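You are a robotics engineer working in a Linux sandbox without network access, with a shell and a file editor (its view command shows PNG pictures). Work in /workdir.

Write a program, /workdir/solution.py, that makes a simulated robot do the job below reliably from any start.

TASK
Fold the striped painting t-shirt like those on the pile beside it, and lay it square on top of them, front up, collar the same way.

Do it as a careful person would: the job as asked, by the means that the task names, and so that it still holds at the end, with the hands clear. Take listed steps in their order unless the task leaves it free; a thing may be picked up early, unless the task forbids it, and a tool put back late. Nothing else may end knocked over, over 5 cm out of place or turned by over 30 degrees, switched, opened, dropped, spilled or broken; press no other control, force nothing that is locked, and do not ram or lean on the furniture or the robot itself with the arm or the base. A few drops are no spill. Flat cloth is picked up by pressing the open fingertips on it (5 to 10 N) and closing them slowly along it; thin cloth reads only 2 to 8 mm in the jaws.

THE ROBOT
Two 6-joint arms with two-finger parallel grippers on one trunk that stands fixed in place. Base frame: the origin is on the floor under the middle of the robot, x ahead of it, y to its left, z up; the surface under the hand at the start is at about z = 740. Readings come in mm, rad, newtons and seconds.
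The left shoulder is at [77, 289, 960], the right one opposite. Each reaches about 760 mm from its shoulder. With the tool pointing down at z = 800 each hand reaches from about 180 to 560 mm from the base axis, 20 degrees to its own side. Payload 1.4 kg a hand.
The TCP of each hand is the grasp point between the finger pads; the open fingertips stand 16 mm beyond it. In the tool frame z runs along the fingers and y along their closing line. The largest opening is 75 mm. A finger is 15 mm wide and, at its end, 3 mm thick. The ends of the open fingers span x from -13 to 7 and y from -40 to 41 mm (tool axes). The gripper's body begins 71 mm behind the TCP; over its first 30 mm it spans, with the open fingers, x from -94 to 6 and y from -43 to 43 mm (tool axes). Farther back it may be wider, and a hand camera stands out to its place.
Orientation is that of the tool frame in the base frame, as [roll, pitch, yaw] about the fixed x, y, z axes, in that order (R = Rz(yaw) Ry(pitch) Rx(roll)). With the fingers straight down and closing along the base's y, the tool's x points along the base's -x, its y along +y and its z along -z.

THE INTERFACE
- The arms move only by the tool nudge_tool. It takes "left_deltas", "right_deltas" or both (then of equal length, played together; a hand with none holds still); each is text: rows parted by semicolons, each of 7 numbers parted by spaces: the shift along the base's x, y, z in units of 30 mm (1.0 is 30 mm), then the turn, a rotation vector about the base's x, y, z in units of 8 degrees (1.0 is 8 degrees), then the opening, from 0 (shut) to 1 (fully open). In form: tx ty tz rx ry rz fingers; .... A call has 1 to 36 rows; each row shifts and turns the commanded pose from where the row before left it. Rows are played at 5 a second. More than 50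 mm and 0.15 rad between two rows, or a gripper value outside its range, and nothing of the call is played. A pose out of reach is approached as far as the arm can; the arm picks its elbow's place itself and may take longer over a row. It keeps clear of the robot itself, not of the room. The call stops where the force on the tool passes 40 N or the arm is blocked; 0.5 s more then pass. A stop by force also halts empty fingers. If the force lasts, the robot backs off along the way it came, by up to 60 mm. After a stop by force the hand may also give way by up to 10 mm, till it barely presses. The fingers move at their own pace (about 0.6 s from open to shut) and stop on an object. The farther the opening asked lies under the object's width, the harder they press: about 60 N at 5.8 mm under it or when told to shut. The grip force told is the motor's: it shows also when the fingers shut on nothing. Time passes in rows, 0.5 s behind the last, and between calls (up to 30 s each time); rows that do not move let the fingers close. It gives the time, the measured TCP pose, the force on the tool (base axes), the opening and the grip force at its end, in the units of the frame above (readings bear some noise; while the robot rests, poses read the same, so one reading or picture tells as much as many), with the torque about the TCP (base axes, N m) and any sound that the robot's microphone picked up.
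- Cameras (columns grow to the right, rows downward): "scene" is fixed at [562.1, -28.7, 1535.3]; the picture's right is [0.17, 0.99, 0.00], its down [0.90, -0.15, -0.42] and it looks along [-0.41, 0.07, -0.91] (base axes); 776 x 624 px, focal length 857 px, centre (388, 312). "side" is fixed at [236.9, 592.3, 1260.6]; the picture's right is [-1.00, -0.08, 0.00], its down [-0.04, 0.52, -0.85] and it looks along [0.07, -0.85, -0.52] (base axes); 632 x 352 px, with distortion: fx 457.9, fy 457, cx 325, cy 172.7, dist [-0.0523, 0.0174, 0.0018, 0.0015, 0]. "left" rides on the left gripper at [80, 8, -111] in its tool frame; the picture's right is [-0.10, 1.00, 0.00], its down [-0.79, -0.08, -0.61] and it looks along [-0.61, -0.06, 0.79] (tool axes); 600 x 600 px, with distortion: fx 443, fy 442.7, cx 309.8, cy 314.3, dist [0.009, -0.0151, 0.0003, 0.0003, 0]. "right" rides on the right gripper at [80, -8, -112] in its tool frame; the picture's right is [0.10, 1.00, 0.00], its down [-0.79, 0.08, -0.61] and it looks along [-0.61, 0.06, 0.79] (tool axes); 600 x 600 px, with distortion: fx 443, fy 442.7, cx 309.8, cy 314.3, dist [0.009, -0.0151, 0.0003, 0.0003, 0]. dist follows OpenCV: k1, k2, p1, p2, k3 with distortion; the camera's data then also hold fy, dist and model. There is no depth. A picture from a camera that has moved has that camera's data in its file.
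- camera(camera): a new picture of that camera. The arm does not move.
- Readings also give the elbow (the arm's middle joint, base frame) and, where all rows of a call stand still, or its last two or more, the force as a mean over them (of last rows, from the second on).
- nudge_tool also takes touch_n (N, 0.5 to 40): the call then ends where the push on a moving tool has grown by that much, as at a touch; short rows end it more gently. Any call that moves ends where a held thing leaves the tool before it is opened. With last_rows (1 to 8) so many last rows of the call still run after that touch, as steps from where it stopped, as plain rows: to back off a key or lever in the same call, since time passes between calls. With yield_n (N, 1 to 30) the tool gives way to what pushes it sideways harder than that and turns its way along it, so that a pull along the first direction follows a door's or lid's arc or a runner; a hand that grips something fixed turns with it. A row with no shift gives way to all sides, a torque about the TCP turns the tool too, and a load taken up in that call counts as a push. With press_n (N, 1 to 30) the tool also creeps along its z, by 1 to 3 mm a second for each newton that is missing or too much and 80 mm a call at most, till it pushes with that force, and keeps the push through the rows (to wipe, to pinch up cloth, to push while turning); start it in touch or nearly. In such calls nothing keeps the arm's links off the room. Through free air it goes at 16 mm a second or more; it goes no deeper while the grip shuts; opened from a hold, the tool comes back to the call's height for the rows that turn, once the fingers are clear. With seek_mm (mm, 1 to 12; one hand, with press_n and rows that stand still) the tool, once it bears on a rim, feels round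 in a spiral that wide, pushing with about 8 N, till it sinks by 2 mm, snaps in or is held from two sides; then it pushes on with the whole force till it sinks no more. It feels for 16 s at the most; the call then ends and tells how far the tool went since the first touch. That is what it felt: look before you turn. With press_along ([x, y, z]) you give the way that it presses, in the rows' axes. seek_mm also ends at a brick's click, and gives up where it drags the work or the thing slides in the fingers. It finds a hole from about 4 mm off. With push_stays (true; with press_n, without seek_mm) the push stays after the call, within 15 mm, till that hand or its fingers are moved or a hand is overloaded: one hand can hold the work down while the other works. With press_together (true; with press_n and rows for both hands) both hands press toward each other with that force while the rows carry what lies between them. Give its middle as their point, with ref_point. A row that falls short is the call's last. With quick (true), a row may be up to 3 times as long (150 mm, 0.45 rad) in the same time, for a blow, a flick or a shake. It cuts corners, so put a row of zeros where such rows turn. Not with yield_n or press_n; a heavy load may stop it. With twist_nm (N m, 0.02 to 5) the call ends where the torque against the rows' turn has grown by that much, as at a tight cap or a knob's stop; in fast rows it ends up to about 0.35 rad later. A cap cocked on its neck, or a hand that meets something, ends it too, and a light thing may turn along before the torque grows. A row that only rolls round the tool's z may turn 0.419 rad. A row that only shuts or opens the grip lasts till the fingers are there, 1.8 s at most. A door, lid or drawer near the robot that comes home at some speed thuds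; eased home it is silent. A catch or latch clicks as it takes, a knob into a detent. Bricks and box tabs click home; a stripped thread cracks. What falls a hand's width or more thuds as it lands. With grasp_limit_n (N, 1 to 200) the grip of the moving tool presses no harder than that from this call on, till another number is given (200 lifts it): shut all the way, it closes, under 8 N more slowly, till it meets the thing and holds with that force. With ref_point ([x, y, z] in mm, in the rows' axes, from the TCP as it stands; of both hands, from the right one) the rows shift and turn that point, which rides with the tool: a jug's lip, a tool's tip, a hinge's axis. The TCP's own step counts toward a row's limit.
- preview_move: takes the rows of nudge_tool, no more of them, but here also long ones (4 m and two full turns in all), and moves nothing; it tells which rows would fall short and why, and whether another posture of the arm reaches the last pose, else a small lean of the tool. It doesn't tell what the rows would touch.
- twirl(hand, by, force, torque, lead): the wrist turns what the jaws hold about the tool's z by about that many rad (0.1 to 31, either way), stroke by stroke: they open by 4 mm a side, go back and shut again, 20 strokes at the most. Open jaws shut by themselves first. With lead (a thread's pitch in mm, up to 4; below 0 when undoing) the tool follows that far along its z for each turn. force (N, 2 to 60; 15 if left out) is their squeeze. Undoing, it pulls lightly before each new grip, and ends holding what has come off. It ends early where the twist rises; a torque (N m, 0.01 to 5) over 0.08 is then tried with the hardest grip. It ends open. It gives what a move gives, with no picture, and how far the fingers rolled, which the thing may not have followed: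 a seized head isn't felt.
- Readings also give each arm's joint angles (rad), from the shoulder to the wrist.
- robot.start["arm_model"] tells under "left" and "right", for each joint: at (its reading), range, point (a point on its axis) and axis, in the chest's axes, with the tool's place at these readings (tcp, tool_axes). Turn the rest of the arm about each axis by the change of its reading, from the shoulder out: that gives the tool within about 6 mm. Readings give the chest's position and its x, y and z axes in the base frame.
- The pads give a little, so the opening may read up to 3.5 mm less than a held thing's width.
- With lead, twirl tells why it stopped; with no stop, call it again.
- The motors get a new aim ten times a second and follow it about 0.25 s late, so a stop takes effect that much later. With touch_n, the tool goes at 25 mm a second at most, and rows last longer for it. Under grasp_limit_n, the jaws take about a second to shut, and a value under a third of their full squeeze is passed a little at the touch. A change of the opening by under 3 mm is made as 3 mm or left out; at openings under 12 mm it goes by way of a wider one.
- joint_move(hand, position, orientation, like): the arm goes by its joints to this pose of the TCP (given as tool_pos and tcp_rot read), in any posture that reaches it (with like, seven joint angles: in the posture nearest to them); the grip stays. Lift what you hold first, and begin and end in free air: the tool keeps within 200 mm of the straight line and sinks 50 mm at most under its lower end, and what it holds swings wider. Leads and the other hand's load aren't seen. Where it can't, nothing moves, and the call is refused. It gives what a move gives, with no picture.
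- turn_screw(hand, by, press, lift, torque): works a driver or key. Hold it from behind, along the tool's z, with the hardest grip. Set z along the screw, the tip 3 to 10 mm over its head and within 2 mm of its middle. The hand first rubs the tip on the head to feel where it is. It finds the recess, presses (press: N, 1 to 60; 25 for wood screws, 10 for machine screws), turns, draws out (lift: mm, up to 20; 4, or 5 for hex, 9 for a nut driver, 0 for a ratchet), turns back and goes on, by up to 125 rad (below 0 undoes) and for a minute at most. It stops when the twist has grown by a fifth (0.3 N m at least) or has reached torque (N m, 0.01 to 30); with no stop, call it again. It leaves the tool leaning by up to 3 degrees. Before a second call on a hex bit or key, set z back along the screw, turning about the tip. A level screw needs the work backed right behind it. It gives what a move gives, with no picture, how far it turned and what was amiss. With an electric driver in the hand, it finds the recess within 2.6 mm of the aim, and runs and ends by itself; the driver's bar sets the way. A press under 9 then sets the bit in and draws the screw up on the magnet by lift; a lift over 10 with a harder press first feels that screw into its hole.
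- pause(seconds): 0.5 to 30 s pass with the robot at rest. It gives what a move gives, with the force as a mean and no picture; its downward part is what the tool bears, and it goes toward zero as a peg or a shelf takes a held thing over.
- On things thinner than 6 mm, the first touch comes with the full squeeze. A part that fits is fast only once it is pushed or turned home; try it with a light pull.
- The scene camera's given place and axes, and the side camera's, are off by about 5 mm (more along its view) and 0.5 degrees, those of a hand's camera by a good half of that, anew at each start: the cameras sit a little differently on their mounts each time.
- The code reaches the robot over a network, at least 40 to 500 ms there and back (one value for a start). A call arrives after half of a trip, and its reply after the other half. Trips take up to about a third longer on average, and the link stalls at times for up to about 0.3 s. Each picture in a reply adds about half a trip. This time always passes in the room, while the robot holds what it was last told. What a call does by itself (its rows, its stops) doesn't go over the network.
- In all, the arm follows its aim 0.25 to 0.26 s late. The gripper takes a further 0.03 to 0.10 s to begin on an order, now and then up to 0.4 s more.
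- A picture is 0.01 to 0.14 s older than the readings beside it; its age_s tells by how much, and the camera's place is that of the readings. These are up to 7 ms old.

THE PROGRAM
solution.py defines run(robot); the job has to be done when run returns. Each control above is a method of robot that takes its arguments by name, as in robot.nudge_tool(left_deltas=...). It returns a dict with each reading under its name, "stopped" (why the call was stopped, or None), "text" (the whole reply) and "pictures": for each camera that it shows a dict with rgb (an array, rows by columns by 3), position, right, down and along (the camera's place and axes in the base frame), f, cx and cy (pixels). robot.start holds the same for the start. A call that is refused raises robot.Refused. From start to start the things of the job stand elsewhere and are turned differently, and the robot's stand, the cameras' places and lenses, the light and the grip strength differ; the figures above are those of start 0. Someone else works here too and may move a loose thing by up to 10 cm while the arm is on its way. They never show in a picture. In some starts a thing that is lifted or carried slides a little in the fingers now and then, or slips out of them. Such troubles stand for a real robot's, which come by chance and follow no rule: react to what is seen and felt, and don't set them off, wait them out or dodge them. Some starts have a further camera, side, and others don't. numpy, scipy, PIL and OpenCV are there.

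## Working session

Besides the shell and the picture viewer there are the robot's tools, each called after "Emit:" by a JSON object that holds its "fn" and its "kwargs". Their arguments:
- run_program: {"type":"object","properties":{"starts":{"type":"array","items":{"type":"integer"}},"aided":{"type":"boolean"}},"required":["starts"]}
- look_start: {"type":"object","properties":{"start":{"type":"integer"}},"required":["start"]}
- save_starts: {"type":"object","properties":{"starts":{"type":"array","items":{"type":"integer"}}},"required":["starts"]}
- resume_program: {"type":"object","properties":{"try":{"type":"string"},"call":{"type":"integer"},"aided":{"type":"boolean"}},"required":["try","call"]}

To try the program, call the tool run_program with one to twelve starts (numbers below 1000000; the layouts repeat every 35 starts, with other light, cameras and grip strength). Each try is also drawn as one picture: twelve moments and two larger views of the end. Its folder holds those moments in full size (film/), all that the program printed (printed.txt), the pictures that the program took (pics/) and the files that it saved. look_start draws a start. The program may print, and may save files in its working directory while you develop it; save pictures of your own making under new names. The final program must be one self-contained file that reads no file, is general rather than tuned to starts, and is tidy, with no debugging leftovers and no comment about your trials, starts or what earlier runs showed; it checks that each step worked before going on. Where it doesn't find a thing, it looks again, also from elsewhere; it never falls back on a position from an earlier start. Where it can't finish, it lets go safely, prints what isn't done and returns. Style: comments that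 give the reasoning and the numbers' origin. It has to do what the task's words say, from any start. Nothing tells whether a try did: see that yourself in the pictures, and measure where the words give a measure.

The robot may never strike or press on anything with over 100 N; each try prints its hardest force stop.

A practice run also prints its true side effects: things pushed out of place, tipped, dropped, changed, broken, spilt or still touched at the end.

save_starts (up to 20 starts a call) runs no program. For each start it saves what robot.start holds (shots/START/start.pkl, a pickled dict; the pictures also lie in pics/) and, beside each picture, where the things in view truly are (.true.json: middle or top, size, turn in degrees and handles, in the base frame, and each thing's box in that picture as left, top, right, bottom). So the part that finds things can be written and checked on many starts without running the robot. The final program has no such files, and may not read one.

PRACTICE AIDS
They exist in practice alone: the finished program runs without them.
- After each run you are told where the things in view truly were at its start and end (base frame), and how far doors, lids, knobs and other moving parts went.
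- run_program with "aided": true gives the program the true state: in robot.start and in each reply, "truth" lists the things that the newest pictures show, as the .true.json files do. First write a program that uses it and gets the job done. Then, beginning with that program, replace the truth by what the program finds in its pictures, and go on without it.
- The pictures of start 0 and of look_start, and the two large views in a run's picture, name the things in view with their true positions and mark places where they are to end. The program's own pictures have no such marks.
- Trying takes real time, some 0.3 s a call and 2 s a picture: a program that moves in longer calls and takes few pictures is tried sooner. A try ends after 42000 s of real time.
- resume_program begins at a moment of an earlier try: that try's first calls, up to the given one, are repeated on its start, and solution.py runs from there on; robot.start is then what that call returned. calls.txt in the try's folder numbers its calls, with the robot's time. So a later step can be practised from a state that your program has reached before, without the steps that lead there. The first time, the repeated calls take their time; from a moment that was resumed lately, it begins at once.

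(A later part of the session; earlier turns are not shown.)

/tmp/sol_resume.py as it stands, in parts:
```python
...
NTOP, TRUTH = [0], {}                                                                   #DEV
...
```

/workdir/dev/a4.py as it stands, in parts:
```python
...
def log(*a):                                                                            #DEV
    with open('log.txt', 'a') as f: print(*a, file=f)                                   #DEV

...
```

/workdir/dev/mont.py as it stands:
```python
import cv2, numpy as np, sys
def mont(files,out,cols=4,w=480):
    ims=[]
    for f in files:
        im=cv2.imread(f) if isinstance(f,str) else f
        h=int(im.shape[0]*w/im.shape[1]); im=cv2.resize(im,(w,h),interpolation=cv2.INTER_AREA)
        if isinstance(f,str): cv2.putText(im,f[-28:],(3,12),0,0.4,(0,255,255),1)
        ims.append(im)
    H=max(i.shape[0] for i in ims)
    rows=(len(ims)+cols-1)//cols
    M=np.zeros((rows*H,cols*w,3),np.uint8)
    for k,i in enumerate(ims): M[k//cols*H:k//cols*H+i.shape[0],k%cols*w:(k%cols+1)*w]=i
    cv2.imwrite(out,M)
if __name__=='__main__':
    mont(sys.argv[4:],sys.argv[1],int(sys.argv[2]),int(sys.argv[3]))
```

View /tmp/a.png

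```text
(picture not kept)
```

```bash
cd /workdir; ls runs/034_start334 runs/034_start334/film; ls runs/034_start334/pics | tail -24 | tr '\n' ' '; cd runs; python3 ../dev/mont.py /tmp/a.png 3 620 034_start334/film/11_*.png $(ls 034_start334/pics/*_right.png | tail -8)
```

```text
runs/034_start334:
calls.txt
film
film.png
pics
printed.txt
solution.py

runs/034_start334/film:
00_0s.png
01_19s.png
02_36s.png
03_62s.png
04_79s.png
05_102s.png
06_118s.png
07_146s.png
08_172s.png
09_207s.png
10_238s.png
11_265s.png
104_left.json 104_left.png 105_right.json 105_right.png 111_right.json 111_right.png 121_right.json 121_right.png 123_right.json 123_right.png 126_right.json 126_right.png 129_right.json 129_right.png 131_right.json 131_right.png 152_right.json 152_right.png 154_right.json 154_right.png 168_right.json 168_right.png 171_right.json 171_right.png 
```

View /tmp/a.png

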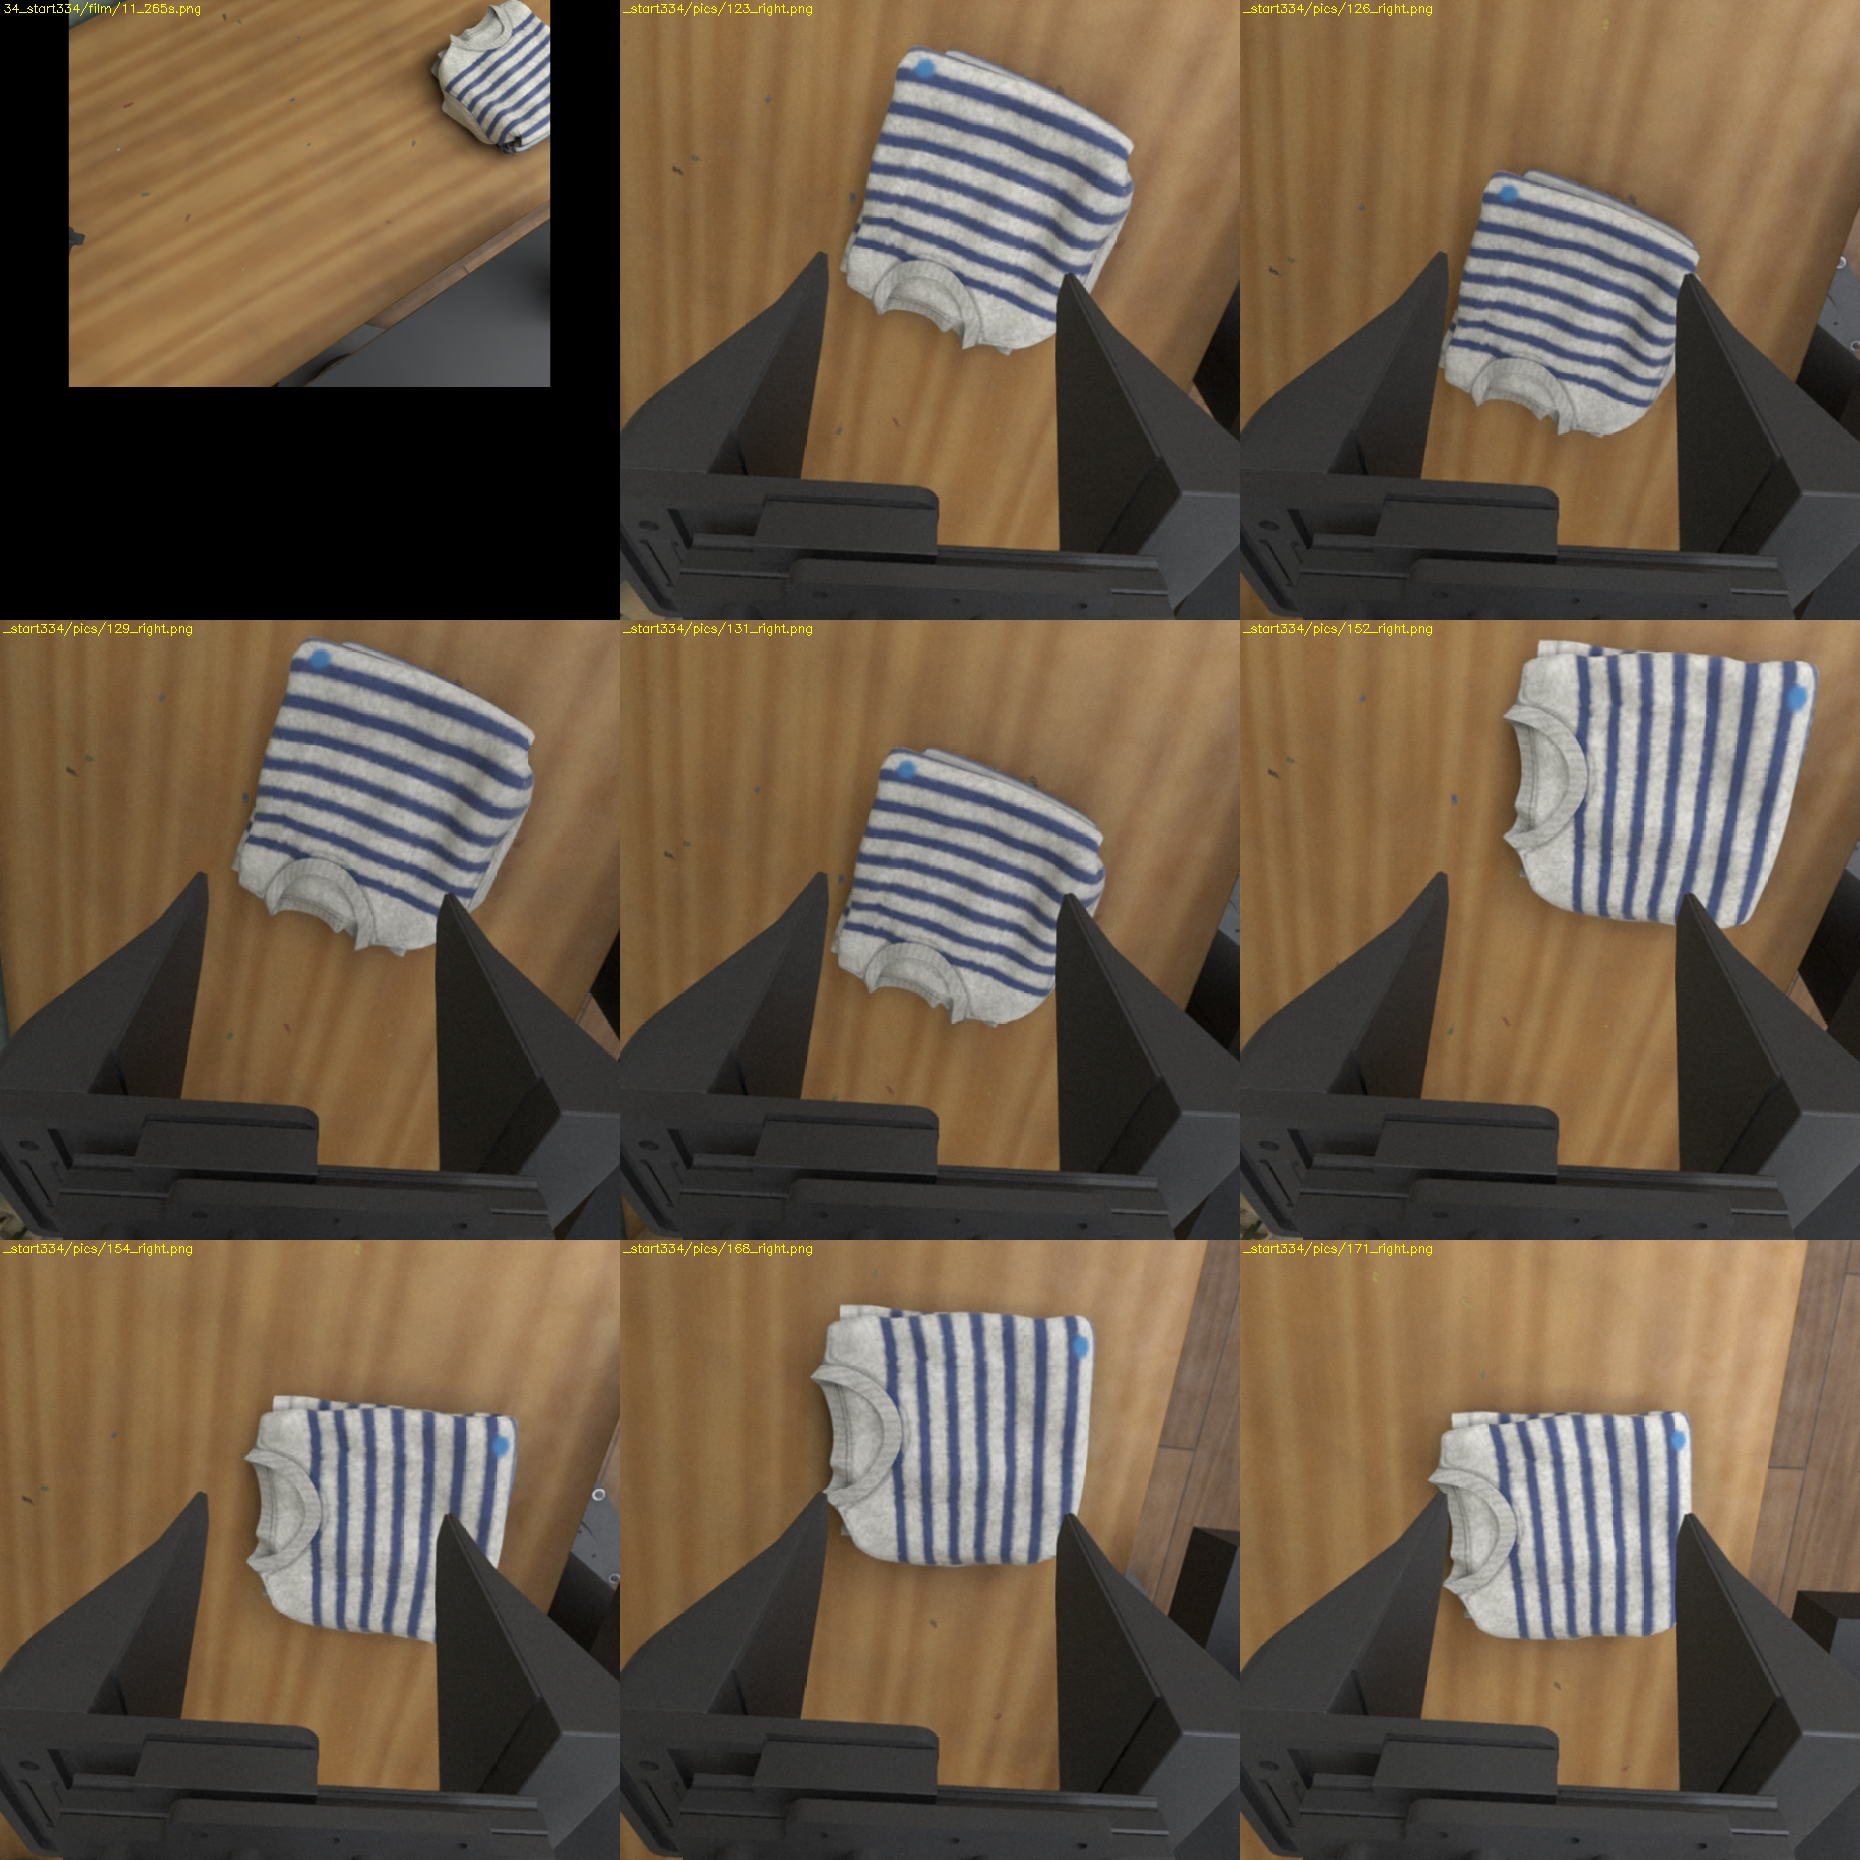

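View /workdir/runs/034_start334/film.png

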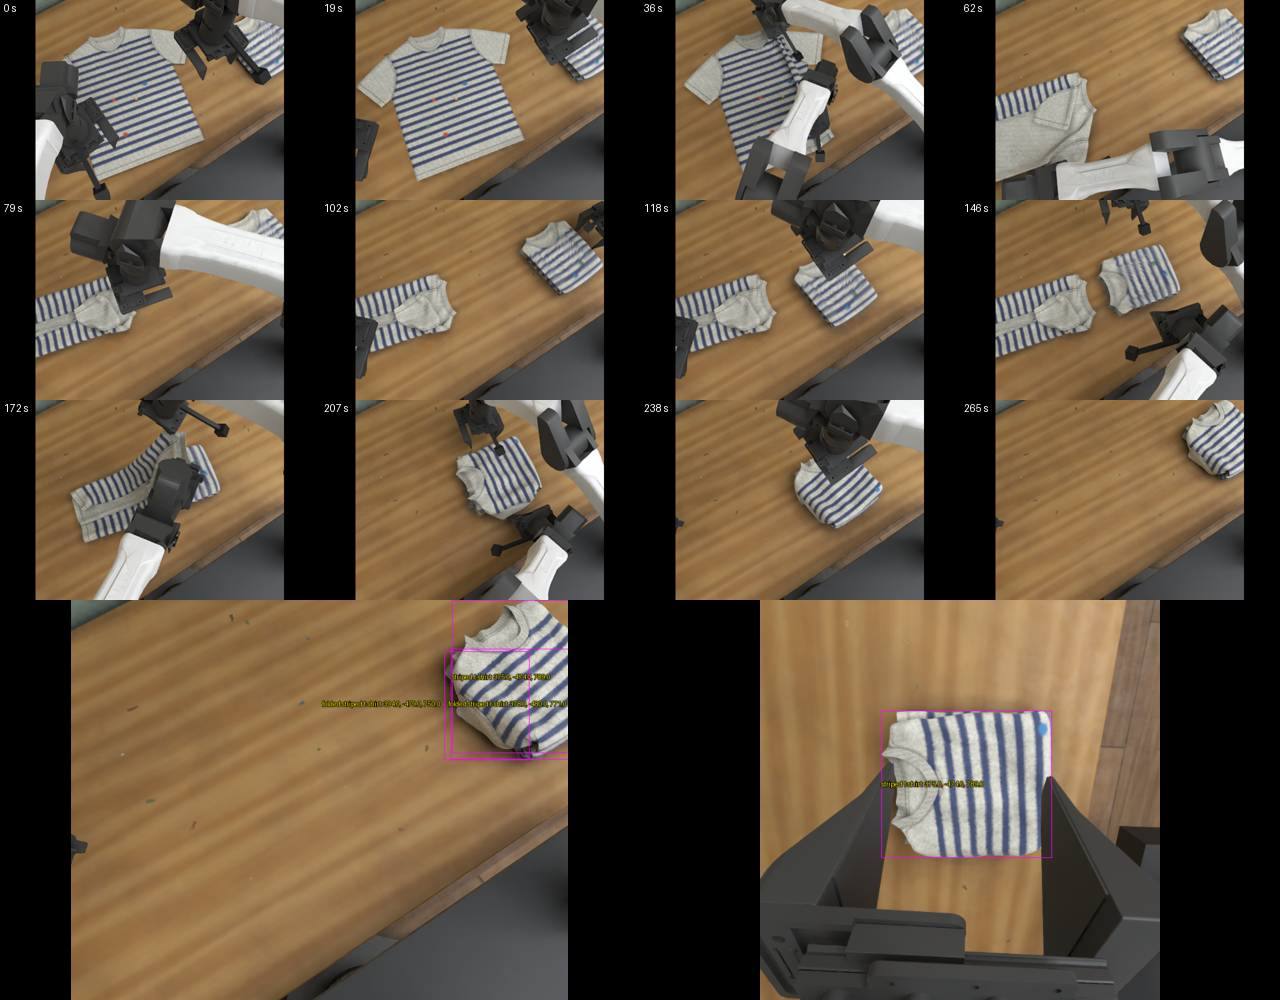

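View /workdir/runs/034_start337/film.png

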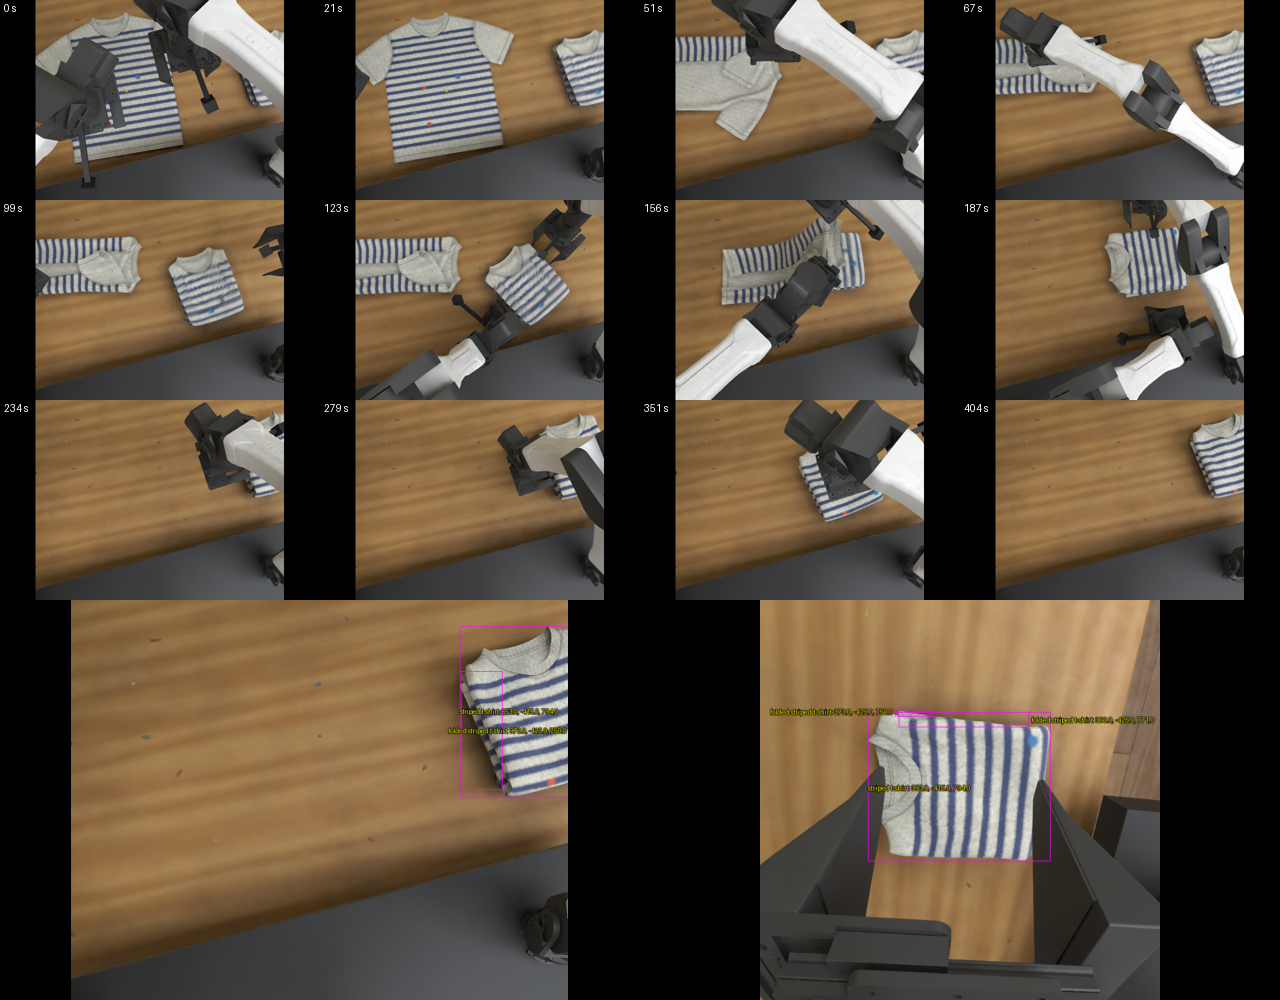

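```bash
cd /workdir; cat > dev/endside.py <<'EOF'
import sys,glob,cv2,numpy as np
ims=[]
for d in sys.argv[1:]:
    im=cv2.imread(sorted(glob.glob(d+'/film/11_*.png'))[0]); f=im.astype(float)
    m=((f[...,0]-f[...,2])>25)&(f.sum(2)>120)&(f[...,0]>f[...,1]+15); m=cv2.morphologyEx(np.uint8(m),cv2.MORPH_CLOSE,np.ones((21,21),np.uint8))
    n,l,st,c=cv2.connectedComponentsWithStats(m); k=1+st[1:,4].argmax() if n>1 else 0; x,y=c[k].astype(int)
    p=cv2.copyMakeBorder(im,110,110,110,110,0); t=cv2.resize(p[y:y+220,x:x+220],(440,440),interpolation=cv2.INTER_CUBIC)
    cv2.putText(t,d[-12:],(4,14),0,0.5,(0,255,255),1); ims.append(t)
while len(ims)%4: ims.append(0*ims[0])
cv2.imwrite('/tmp/b.png',np.vstack([np.hstack(ims[i:i+4]) for i in range(0,len(ims),4)]))
EOF
python3 dev/endside.py runs/034_*; grep -lE 'leant|brush' runs/034_*/*.txt; head -3 runs/034_start334/calls.txt; cd runs/034_start334; ls pics/*.png | tr '\n' ' '
```

```text
1 3.3 s nudge_tool
2 3.7 s camera
3 4.4 s camera
pics/000_left.png pics/000_right.png pics/000_scene.png pics/000_side.png pics/002_left.png pics/003_right.png pics/006_left.png pics/007_right.png pics/009_left.png pics/010_right.png pics/015_right.png pics/017_right.png pics/020_left.png pics/021_right.png pics/032_left.png pics/033_right.png pics/035_left.png pics/036_right.png pics/039_left.png pics/040_right.png pics/047_left.png pics/048_right.png pics/051_left.png pics/052_right.png pics/056_right.png pics/058_right.png pics/075_right.png pics/077_right.png pics/098_right.png pics/100_right.png pics/104_left.png pics/105_right.png pics/111_right.png pics/121_right.png pics/123_right.png pics/126_right.png pics/129_right.png pics/131_right.png pics/152_right.png pics/154_right.png pics/168_right.png pics/171_right.png 
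```

View /tmp/b.png

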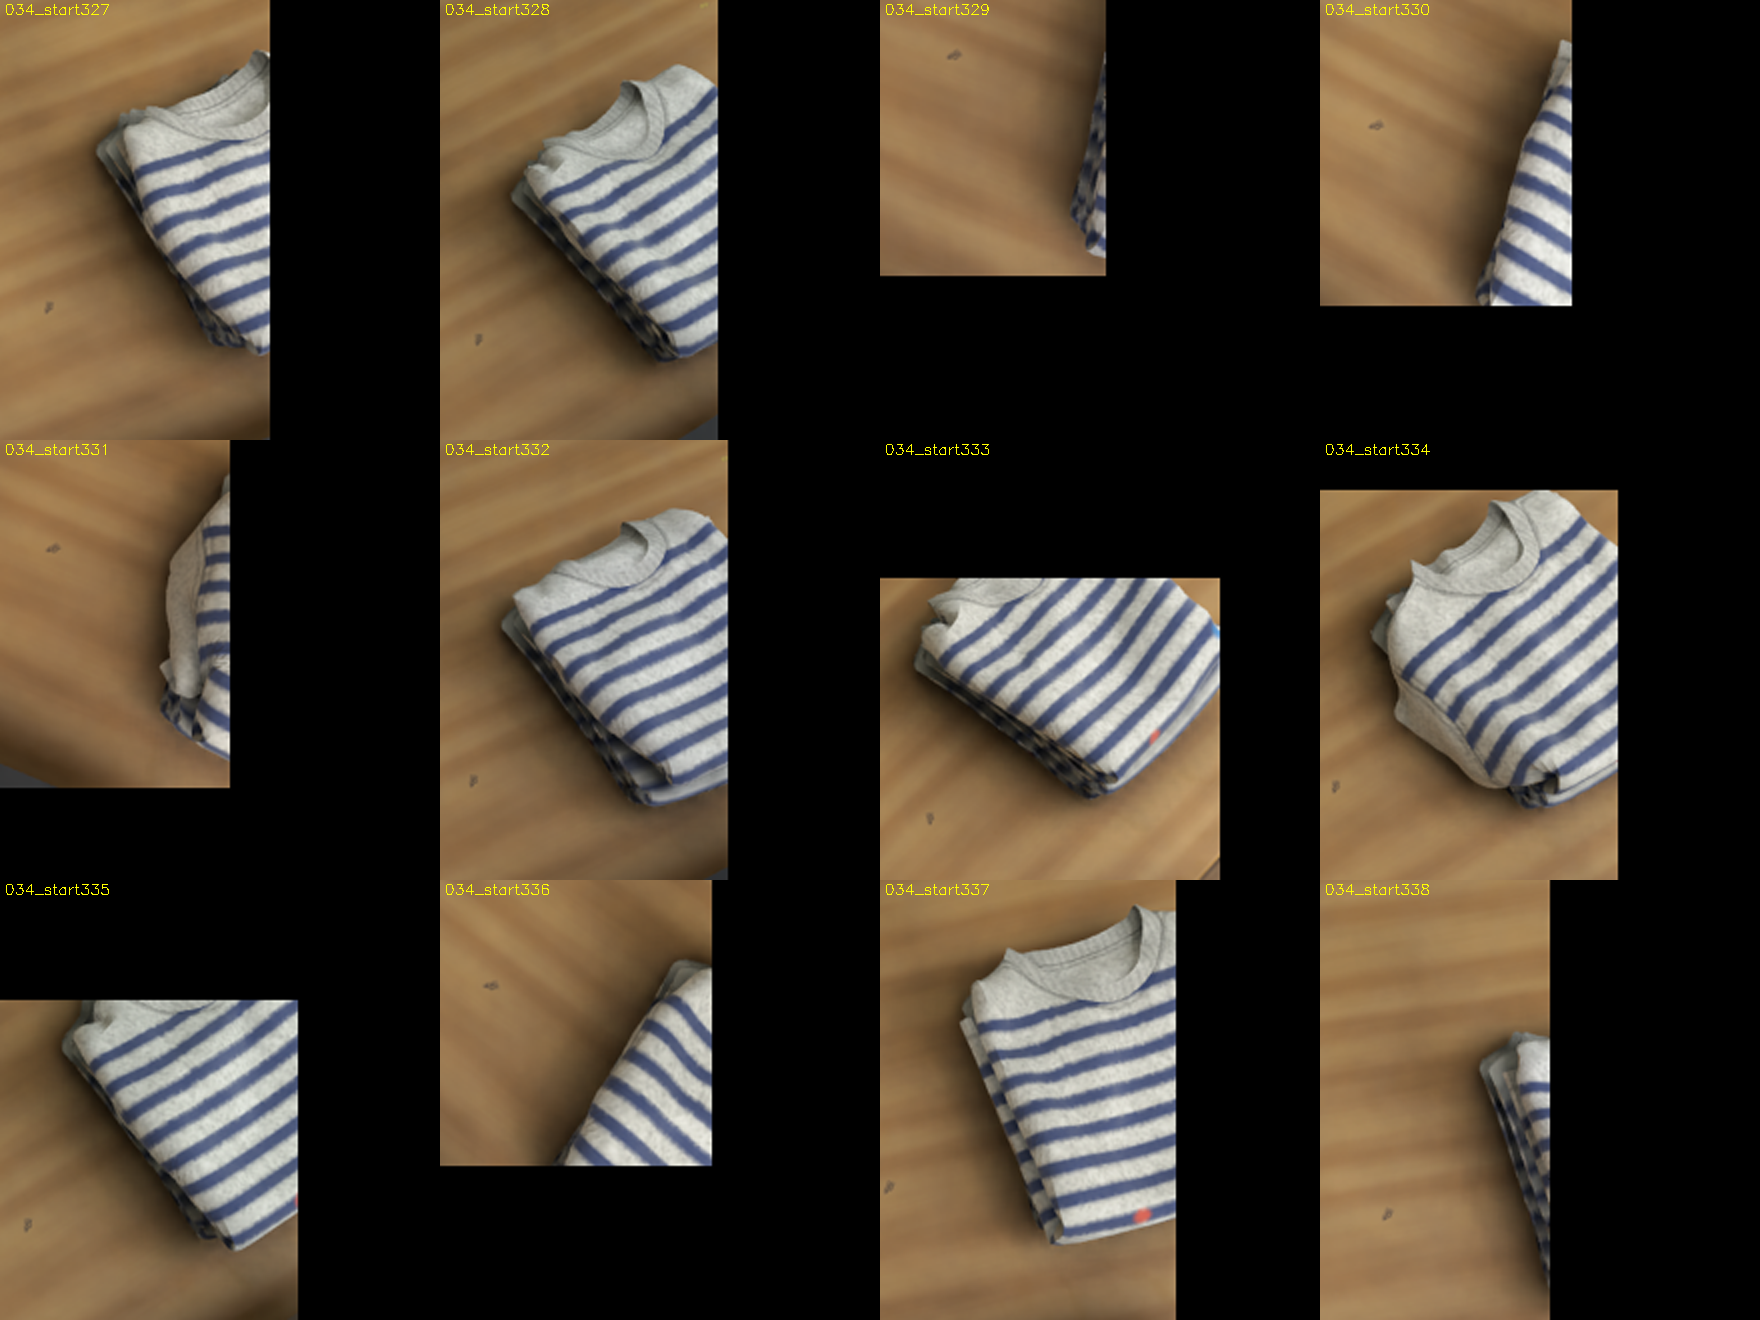

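```bash
cd /workdir; python3 - <<'EOF'
import glob,sys
sys.path.insert(0,'dev'); from mont import mont
F=[]
for s in (331,334,329,336):
    d='runs/034_start%d/pics/'%s; L=sorted(glob.glob(d+'*_left.png')); R=sorted(glob.glob(d+'*_right.png'))
    k=L[-1]; r=[x for x in R if x>k]
    F+=[L[-2].replace('_left','_left'), [x for x in R if x>L[-2]][0], k, r[1]]
mont(F,'/tmp/a.png',4,480)
EOF
```

```text
(no output)
```

View /tmp/a.png

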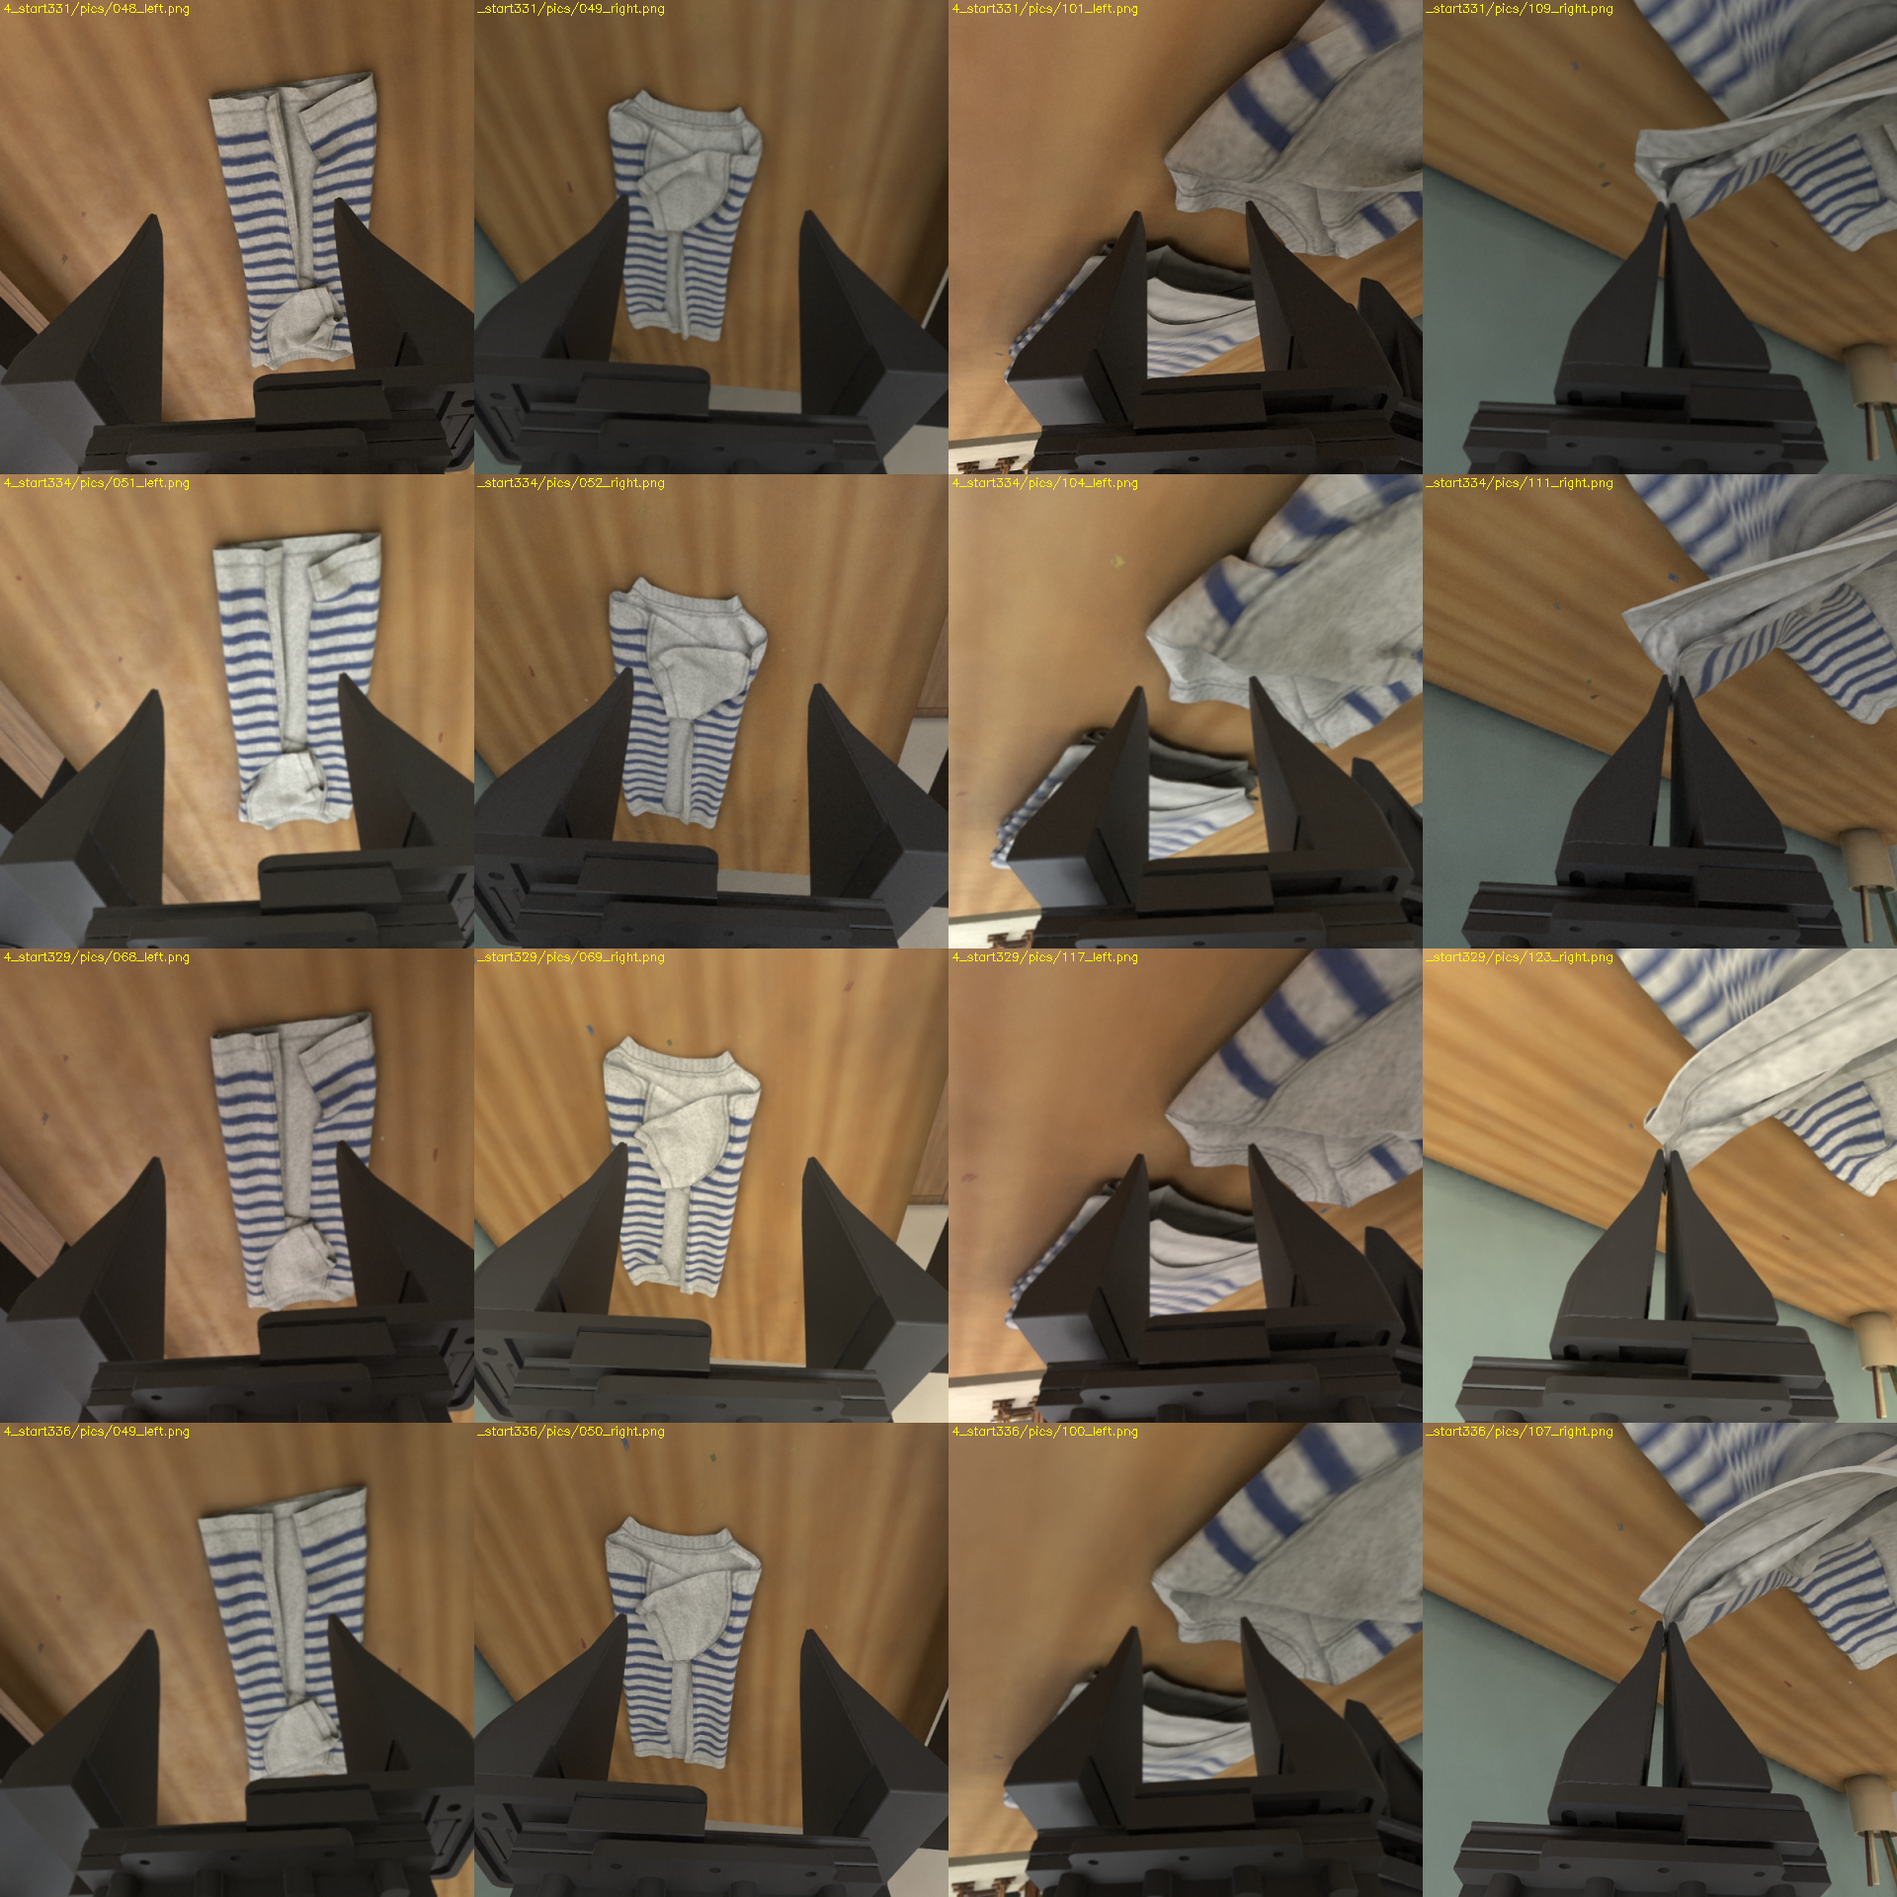

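```bash
cd /workdir; cat > dev/h25.py <<'EOF'
"""where the second sleeve ends, against what came before"""
import glob,re,numpy as np,sys
num=lambda s:[float(x) for x in re.findall(r'-?\d+\.?\d*',s)]
rows=[];names=[]
for d in sorted(sum([glob.glob(p) for p in sys.argv[1:]],[])):
    try:
        L=open(d+'/log.txt').read().split('\n')
        k=[i for i,l in enumerate(L) if l.startswith('    S4 length')][-1]
        last=lambda key:[l for l in L[:k] if l.startswith(key)][-1]
        nxt=lambda key:[l for l in L[k:] if l.startswith(key)][0]
        s4=num(L[k].replace('S4','')); g=num(last('    GRIP')); up=num(nxt('    TRUTH done t up')); sh=np.array(num(nxt('    TRUTH done hirt')))
        a=np.radians(up[3]+89); ax=np.array([[np.cos(a),np.sin(a)],[-np.sin(a),np.cos(a)]])
        rel=lambda q:ax@(np.array(q[:2])-sh[:2])
        S=num(last('    SHAPE')); a=np.radians(S[0]); sx=np.array([[np.cos(a),np.sin(a)],[-np.sin(a),np.cos(a)]])
        t=np.array(num(last('    TRUTH shape hirt'))); c=S[3:7]
        cuff=sx@t[12:14]-[c[0],S[1]]; first=sx@t[9:11]-[c[0],S[1]]; neck=sx@t[15:17]-[c[0],S[1]]
        e=num(last('    edge moved')); p=num(last('    pinch')); grip=sx@p[:2]-[c[0],S[1]]
        row=[g[0],g[2],g[3],*cuff,*first,neck[0],c[1]-S[1],c[3]-S[1],*grip,S[-5],S[-4],e[0],s4[1],s4[2],s4[3],sh[2],*rel(sh[9:12]),*rel(sh[12:15])]
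        rows.append(row); names.append(d[5:8]+' '+d[-3:])
    except Exception as e: pass
cols='wL lagx lagy cuffX cuffY fstX fstY neckX nearY farY gX gY wid0 wid1 edge span aside skew midz f_A f_B s_A s_B'.split()
R=np.array(rows); print(len(R),'     '+' '.join('%5s'%c for c in cols)); o=np.argsort(-R[:,-1])
for i in list(o[:14])+list(o[-5:]): print(names[i],' '.join('%5.0f'%x if j else '%5.1f'%x for j,x in enumerate(R[i])))
print('mean   ',' '.join('%5.0f'%x for x in R.mean(0))); print('std    ',' '.join('%5.1f'%x for x in R.std(0)))
C=np.corrcoef(R.T); print(' '.join('%s %.2f'%(cols[i],C[i,-1]) for i in np.argsort(-abs(C[:18,-1]))[:9]))
EOF
python3 dev/h25.py 'runs/02[2348]_*' 'runs/03[01]_*'
```

```text
72         wL  lagx  lagy cuffX cuffY  fstX  fstY neckX nearY  farY    gX    gY  wid0  wid1  edge  span aside  skew  midz   f_A   f_B   s_A   s_B
031 229   2.2    10     7   109   120    20   106    82    27    20    15    38   183   169    14   144    -3    -6   795    -2     6     6   101
023 287   2.3     9     5   100    99    20   103    85    26    19    13    36   181   179    12   145    -3    -3   793    58    28   -45   100
024 284   2.5     8     7   116   118    12    99    64     5    22    14    27   166   159    13   123    -4   -15   794    29    55     3    79
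024 319   3.2     4     6   133   109    17   101    77    19    20    11    30   175   172     9   140    -6    -6   794    30    57    34    76
030 316   2.3     6     6   106   113    19   104    87    16    18    11    28   181   174     8   144     1    -8   794    20    43    56    68
030 184   2.2     7     7   115    95    15   111    89    20    18    12    31   184   176    10   146    -2   -11   792    52    22    51    66
031 323   4.2     4     5   121   102    18   108    94    23    14    13    32   184   179    12   147    -1    -5   794    24    53    49    63
028 316   2.3    10     8   115   119    17   103    80    14    18    12    28   177   171    10   141    -2    -2   787     7    20    54    60
031 501   3.0     5     3   103   115    10   113    89    17    17    11    28   178   173     8   142    -0    -5   794    28    60    57    60
031 237   2.9     5     5   124   108    21   111    81    16    19    10    28   177   176     7   143    -1    -7   795    25    49    48    55
023 233   5.1     5     4   117   118    22   109    82    24    21    13    36   178   171    11   142    -9    -4   794    28    54    54    54
022 319   2.5     9     6   101   145    18   101    78    26    20    16    39   179   169    16   137     1    -7   794    53    23     9    51
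031 506   2.0     3     9   117   109    12   111    81    20    16    13    30   176   170    11   139     2   -15   795    -3    10    20    51
024 241   3.5     4     3   123   100     9   110    90    18    12    15    30   178   169    15   137     2     0   795     3    52    57    51
031 184   3.3     4     4   127   114     7   108    86    16    16    11    27   174   174     8   137     2    -9   794    37    55    41    -7
028 284   4.0     4     4   108    92    19   102    92    20    17    13    32   184   176    12   147    -2     0   795    34    48    47    -8
023 302   4.9     2     4   125   101    29    90    94    30    16    16    39   189   178    15   150    -5     1   794    62    30    36    -8
028 287   2.7     4     3   128    98    18   118    92    18    18    12    30   180   180    10   143     0    -2   794    16    48    43   -12
022 305   3.6     3     5   129   103     8   102    90    16    13    11    26   178   174     9   142     2    -5   794    27    54    63   -14
mean        3     4     5   115   107    17   104    86    19    17    13    31   179   174    11   142    -1    -5   795    26    42    38    27
std       1.0   2.0   1.6   9.2  10.7   6.0   7.2   8.2   6.1   2.9   1.6   4.4   6.4   5.7   2.3   6.6   3.2   4.6   2.4  19.3  14.2  21.7  25.9
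lagx 0.47 wL -0.29 cuffY 0.28 farY 0.28 aside -0.26 lagy 0.22 cuffX -0.20 neckX -0.17 wid1 -0.17
```

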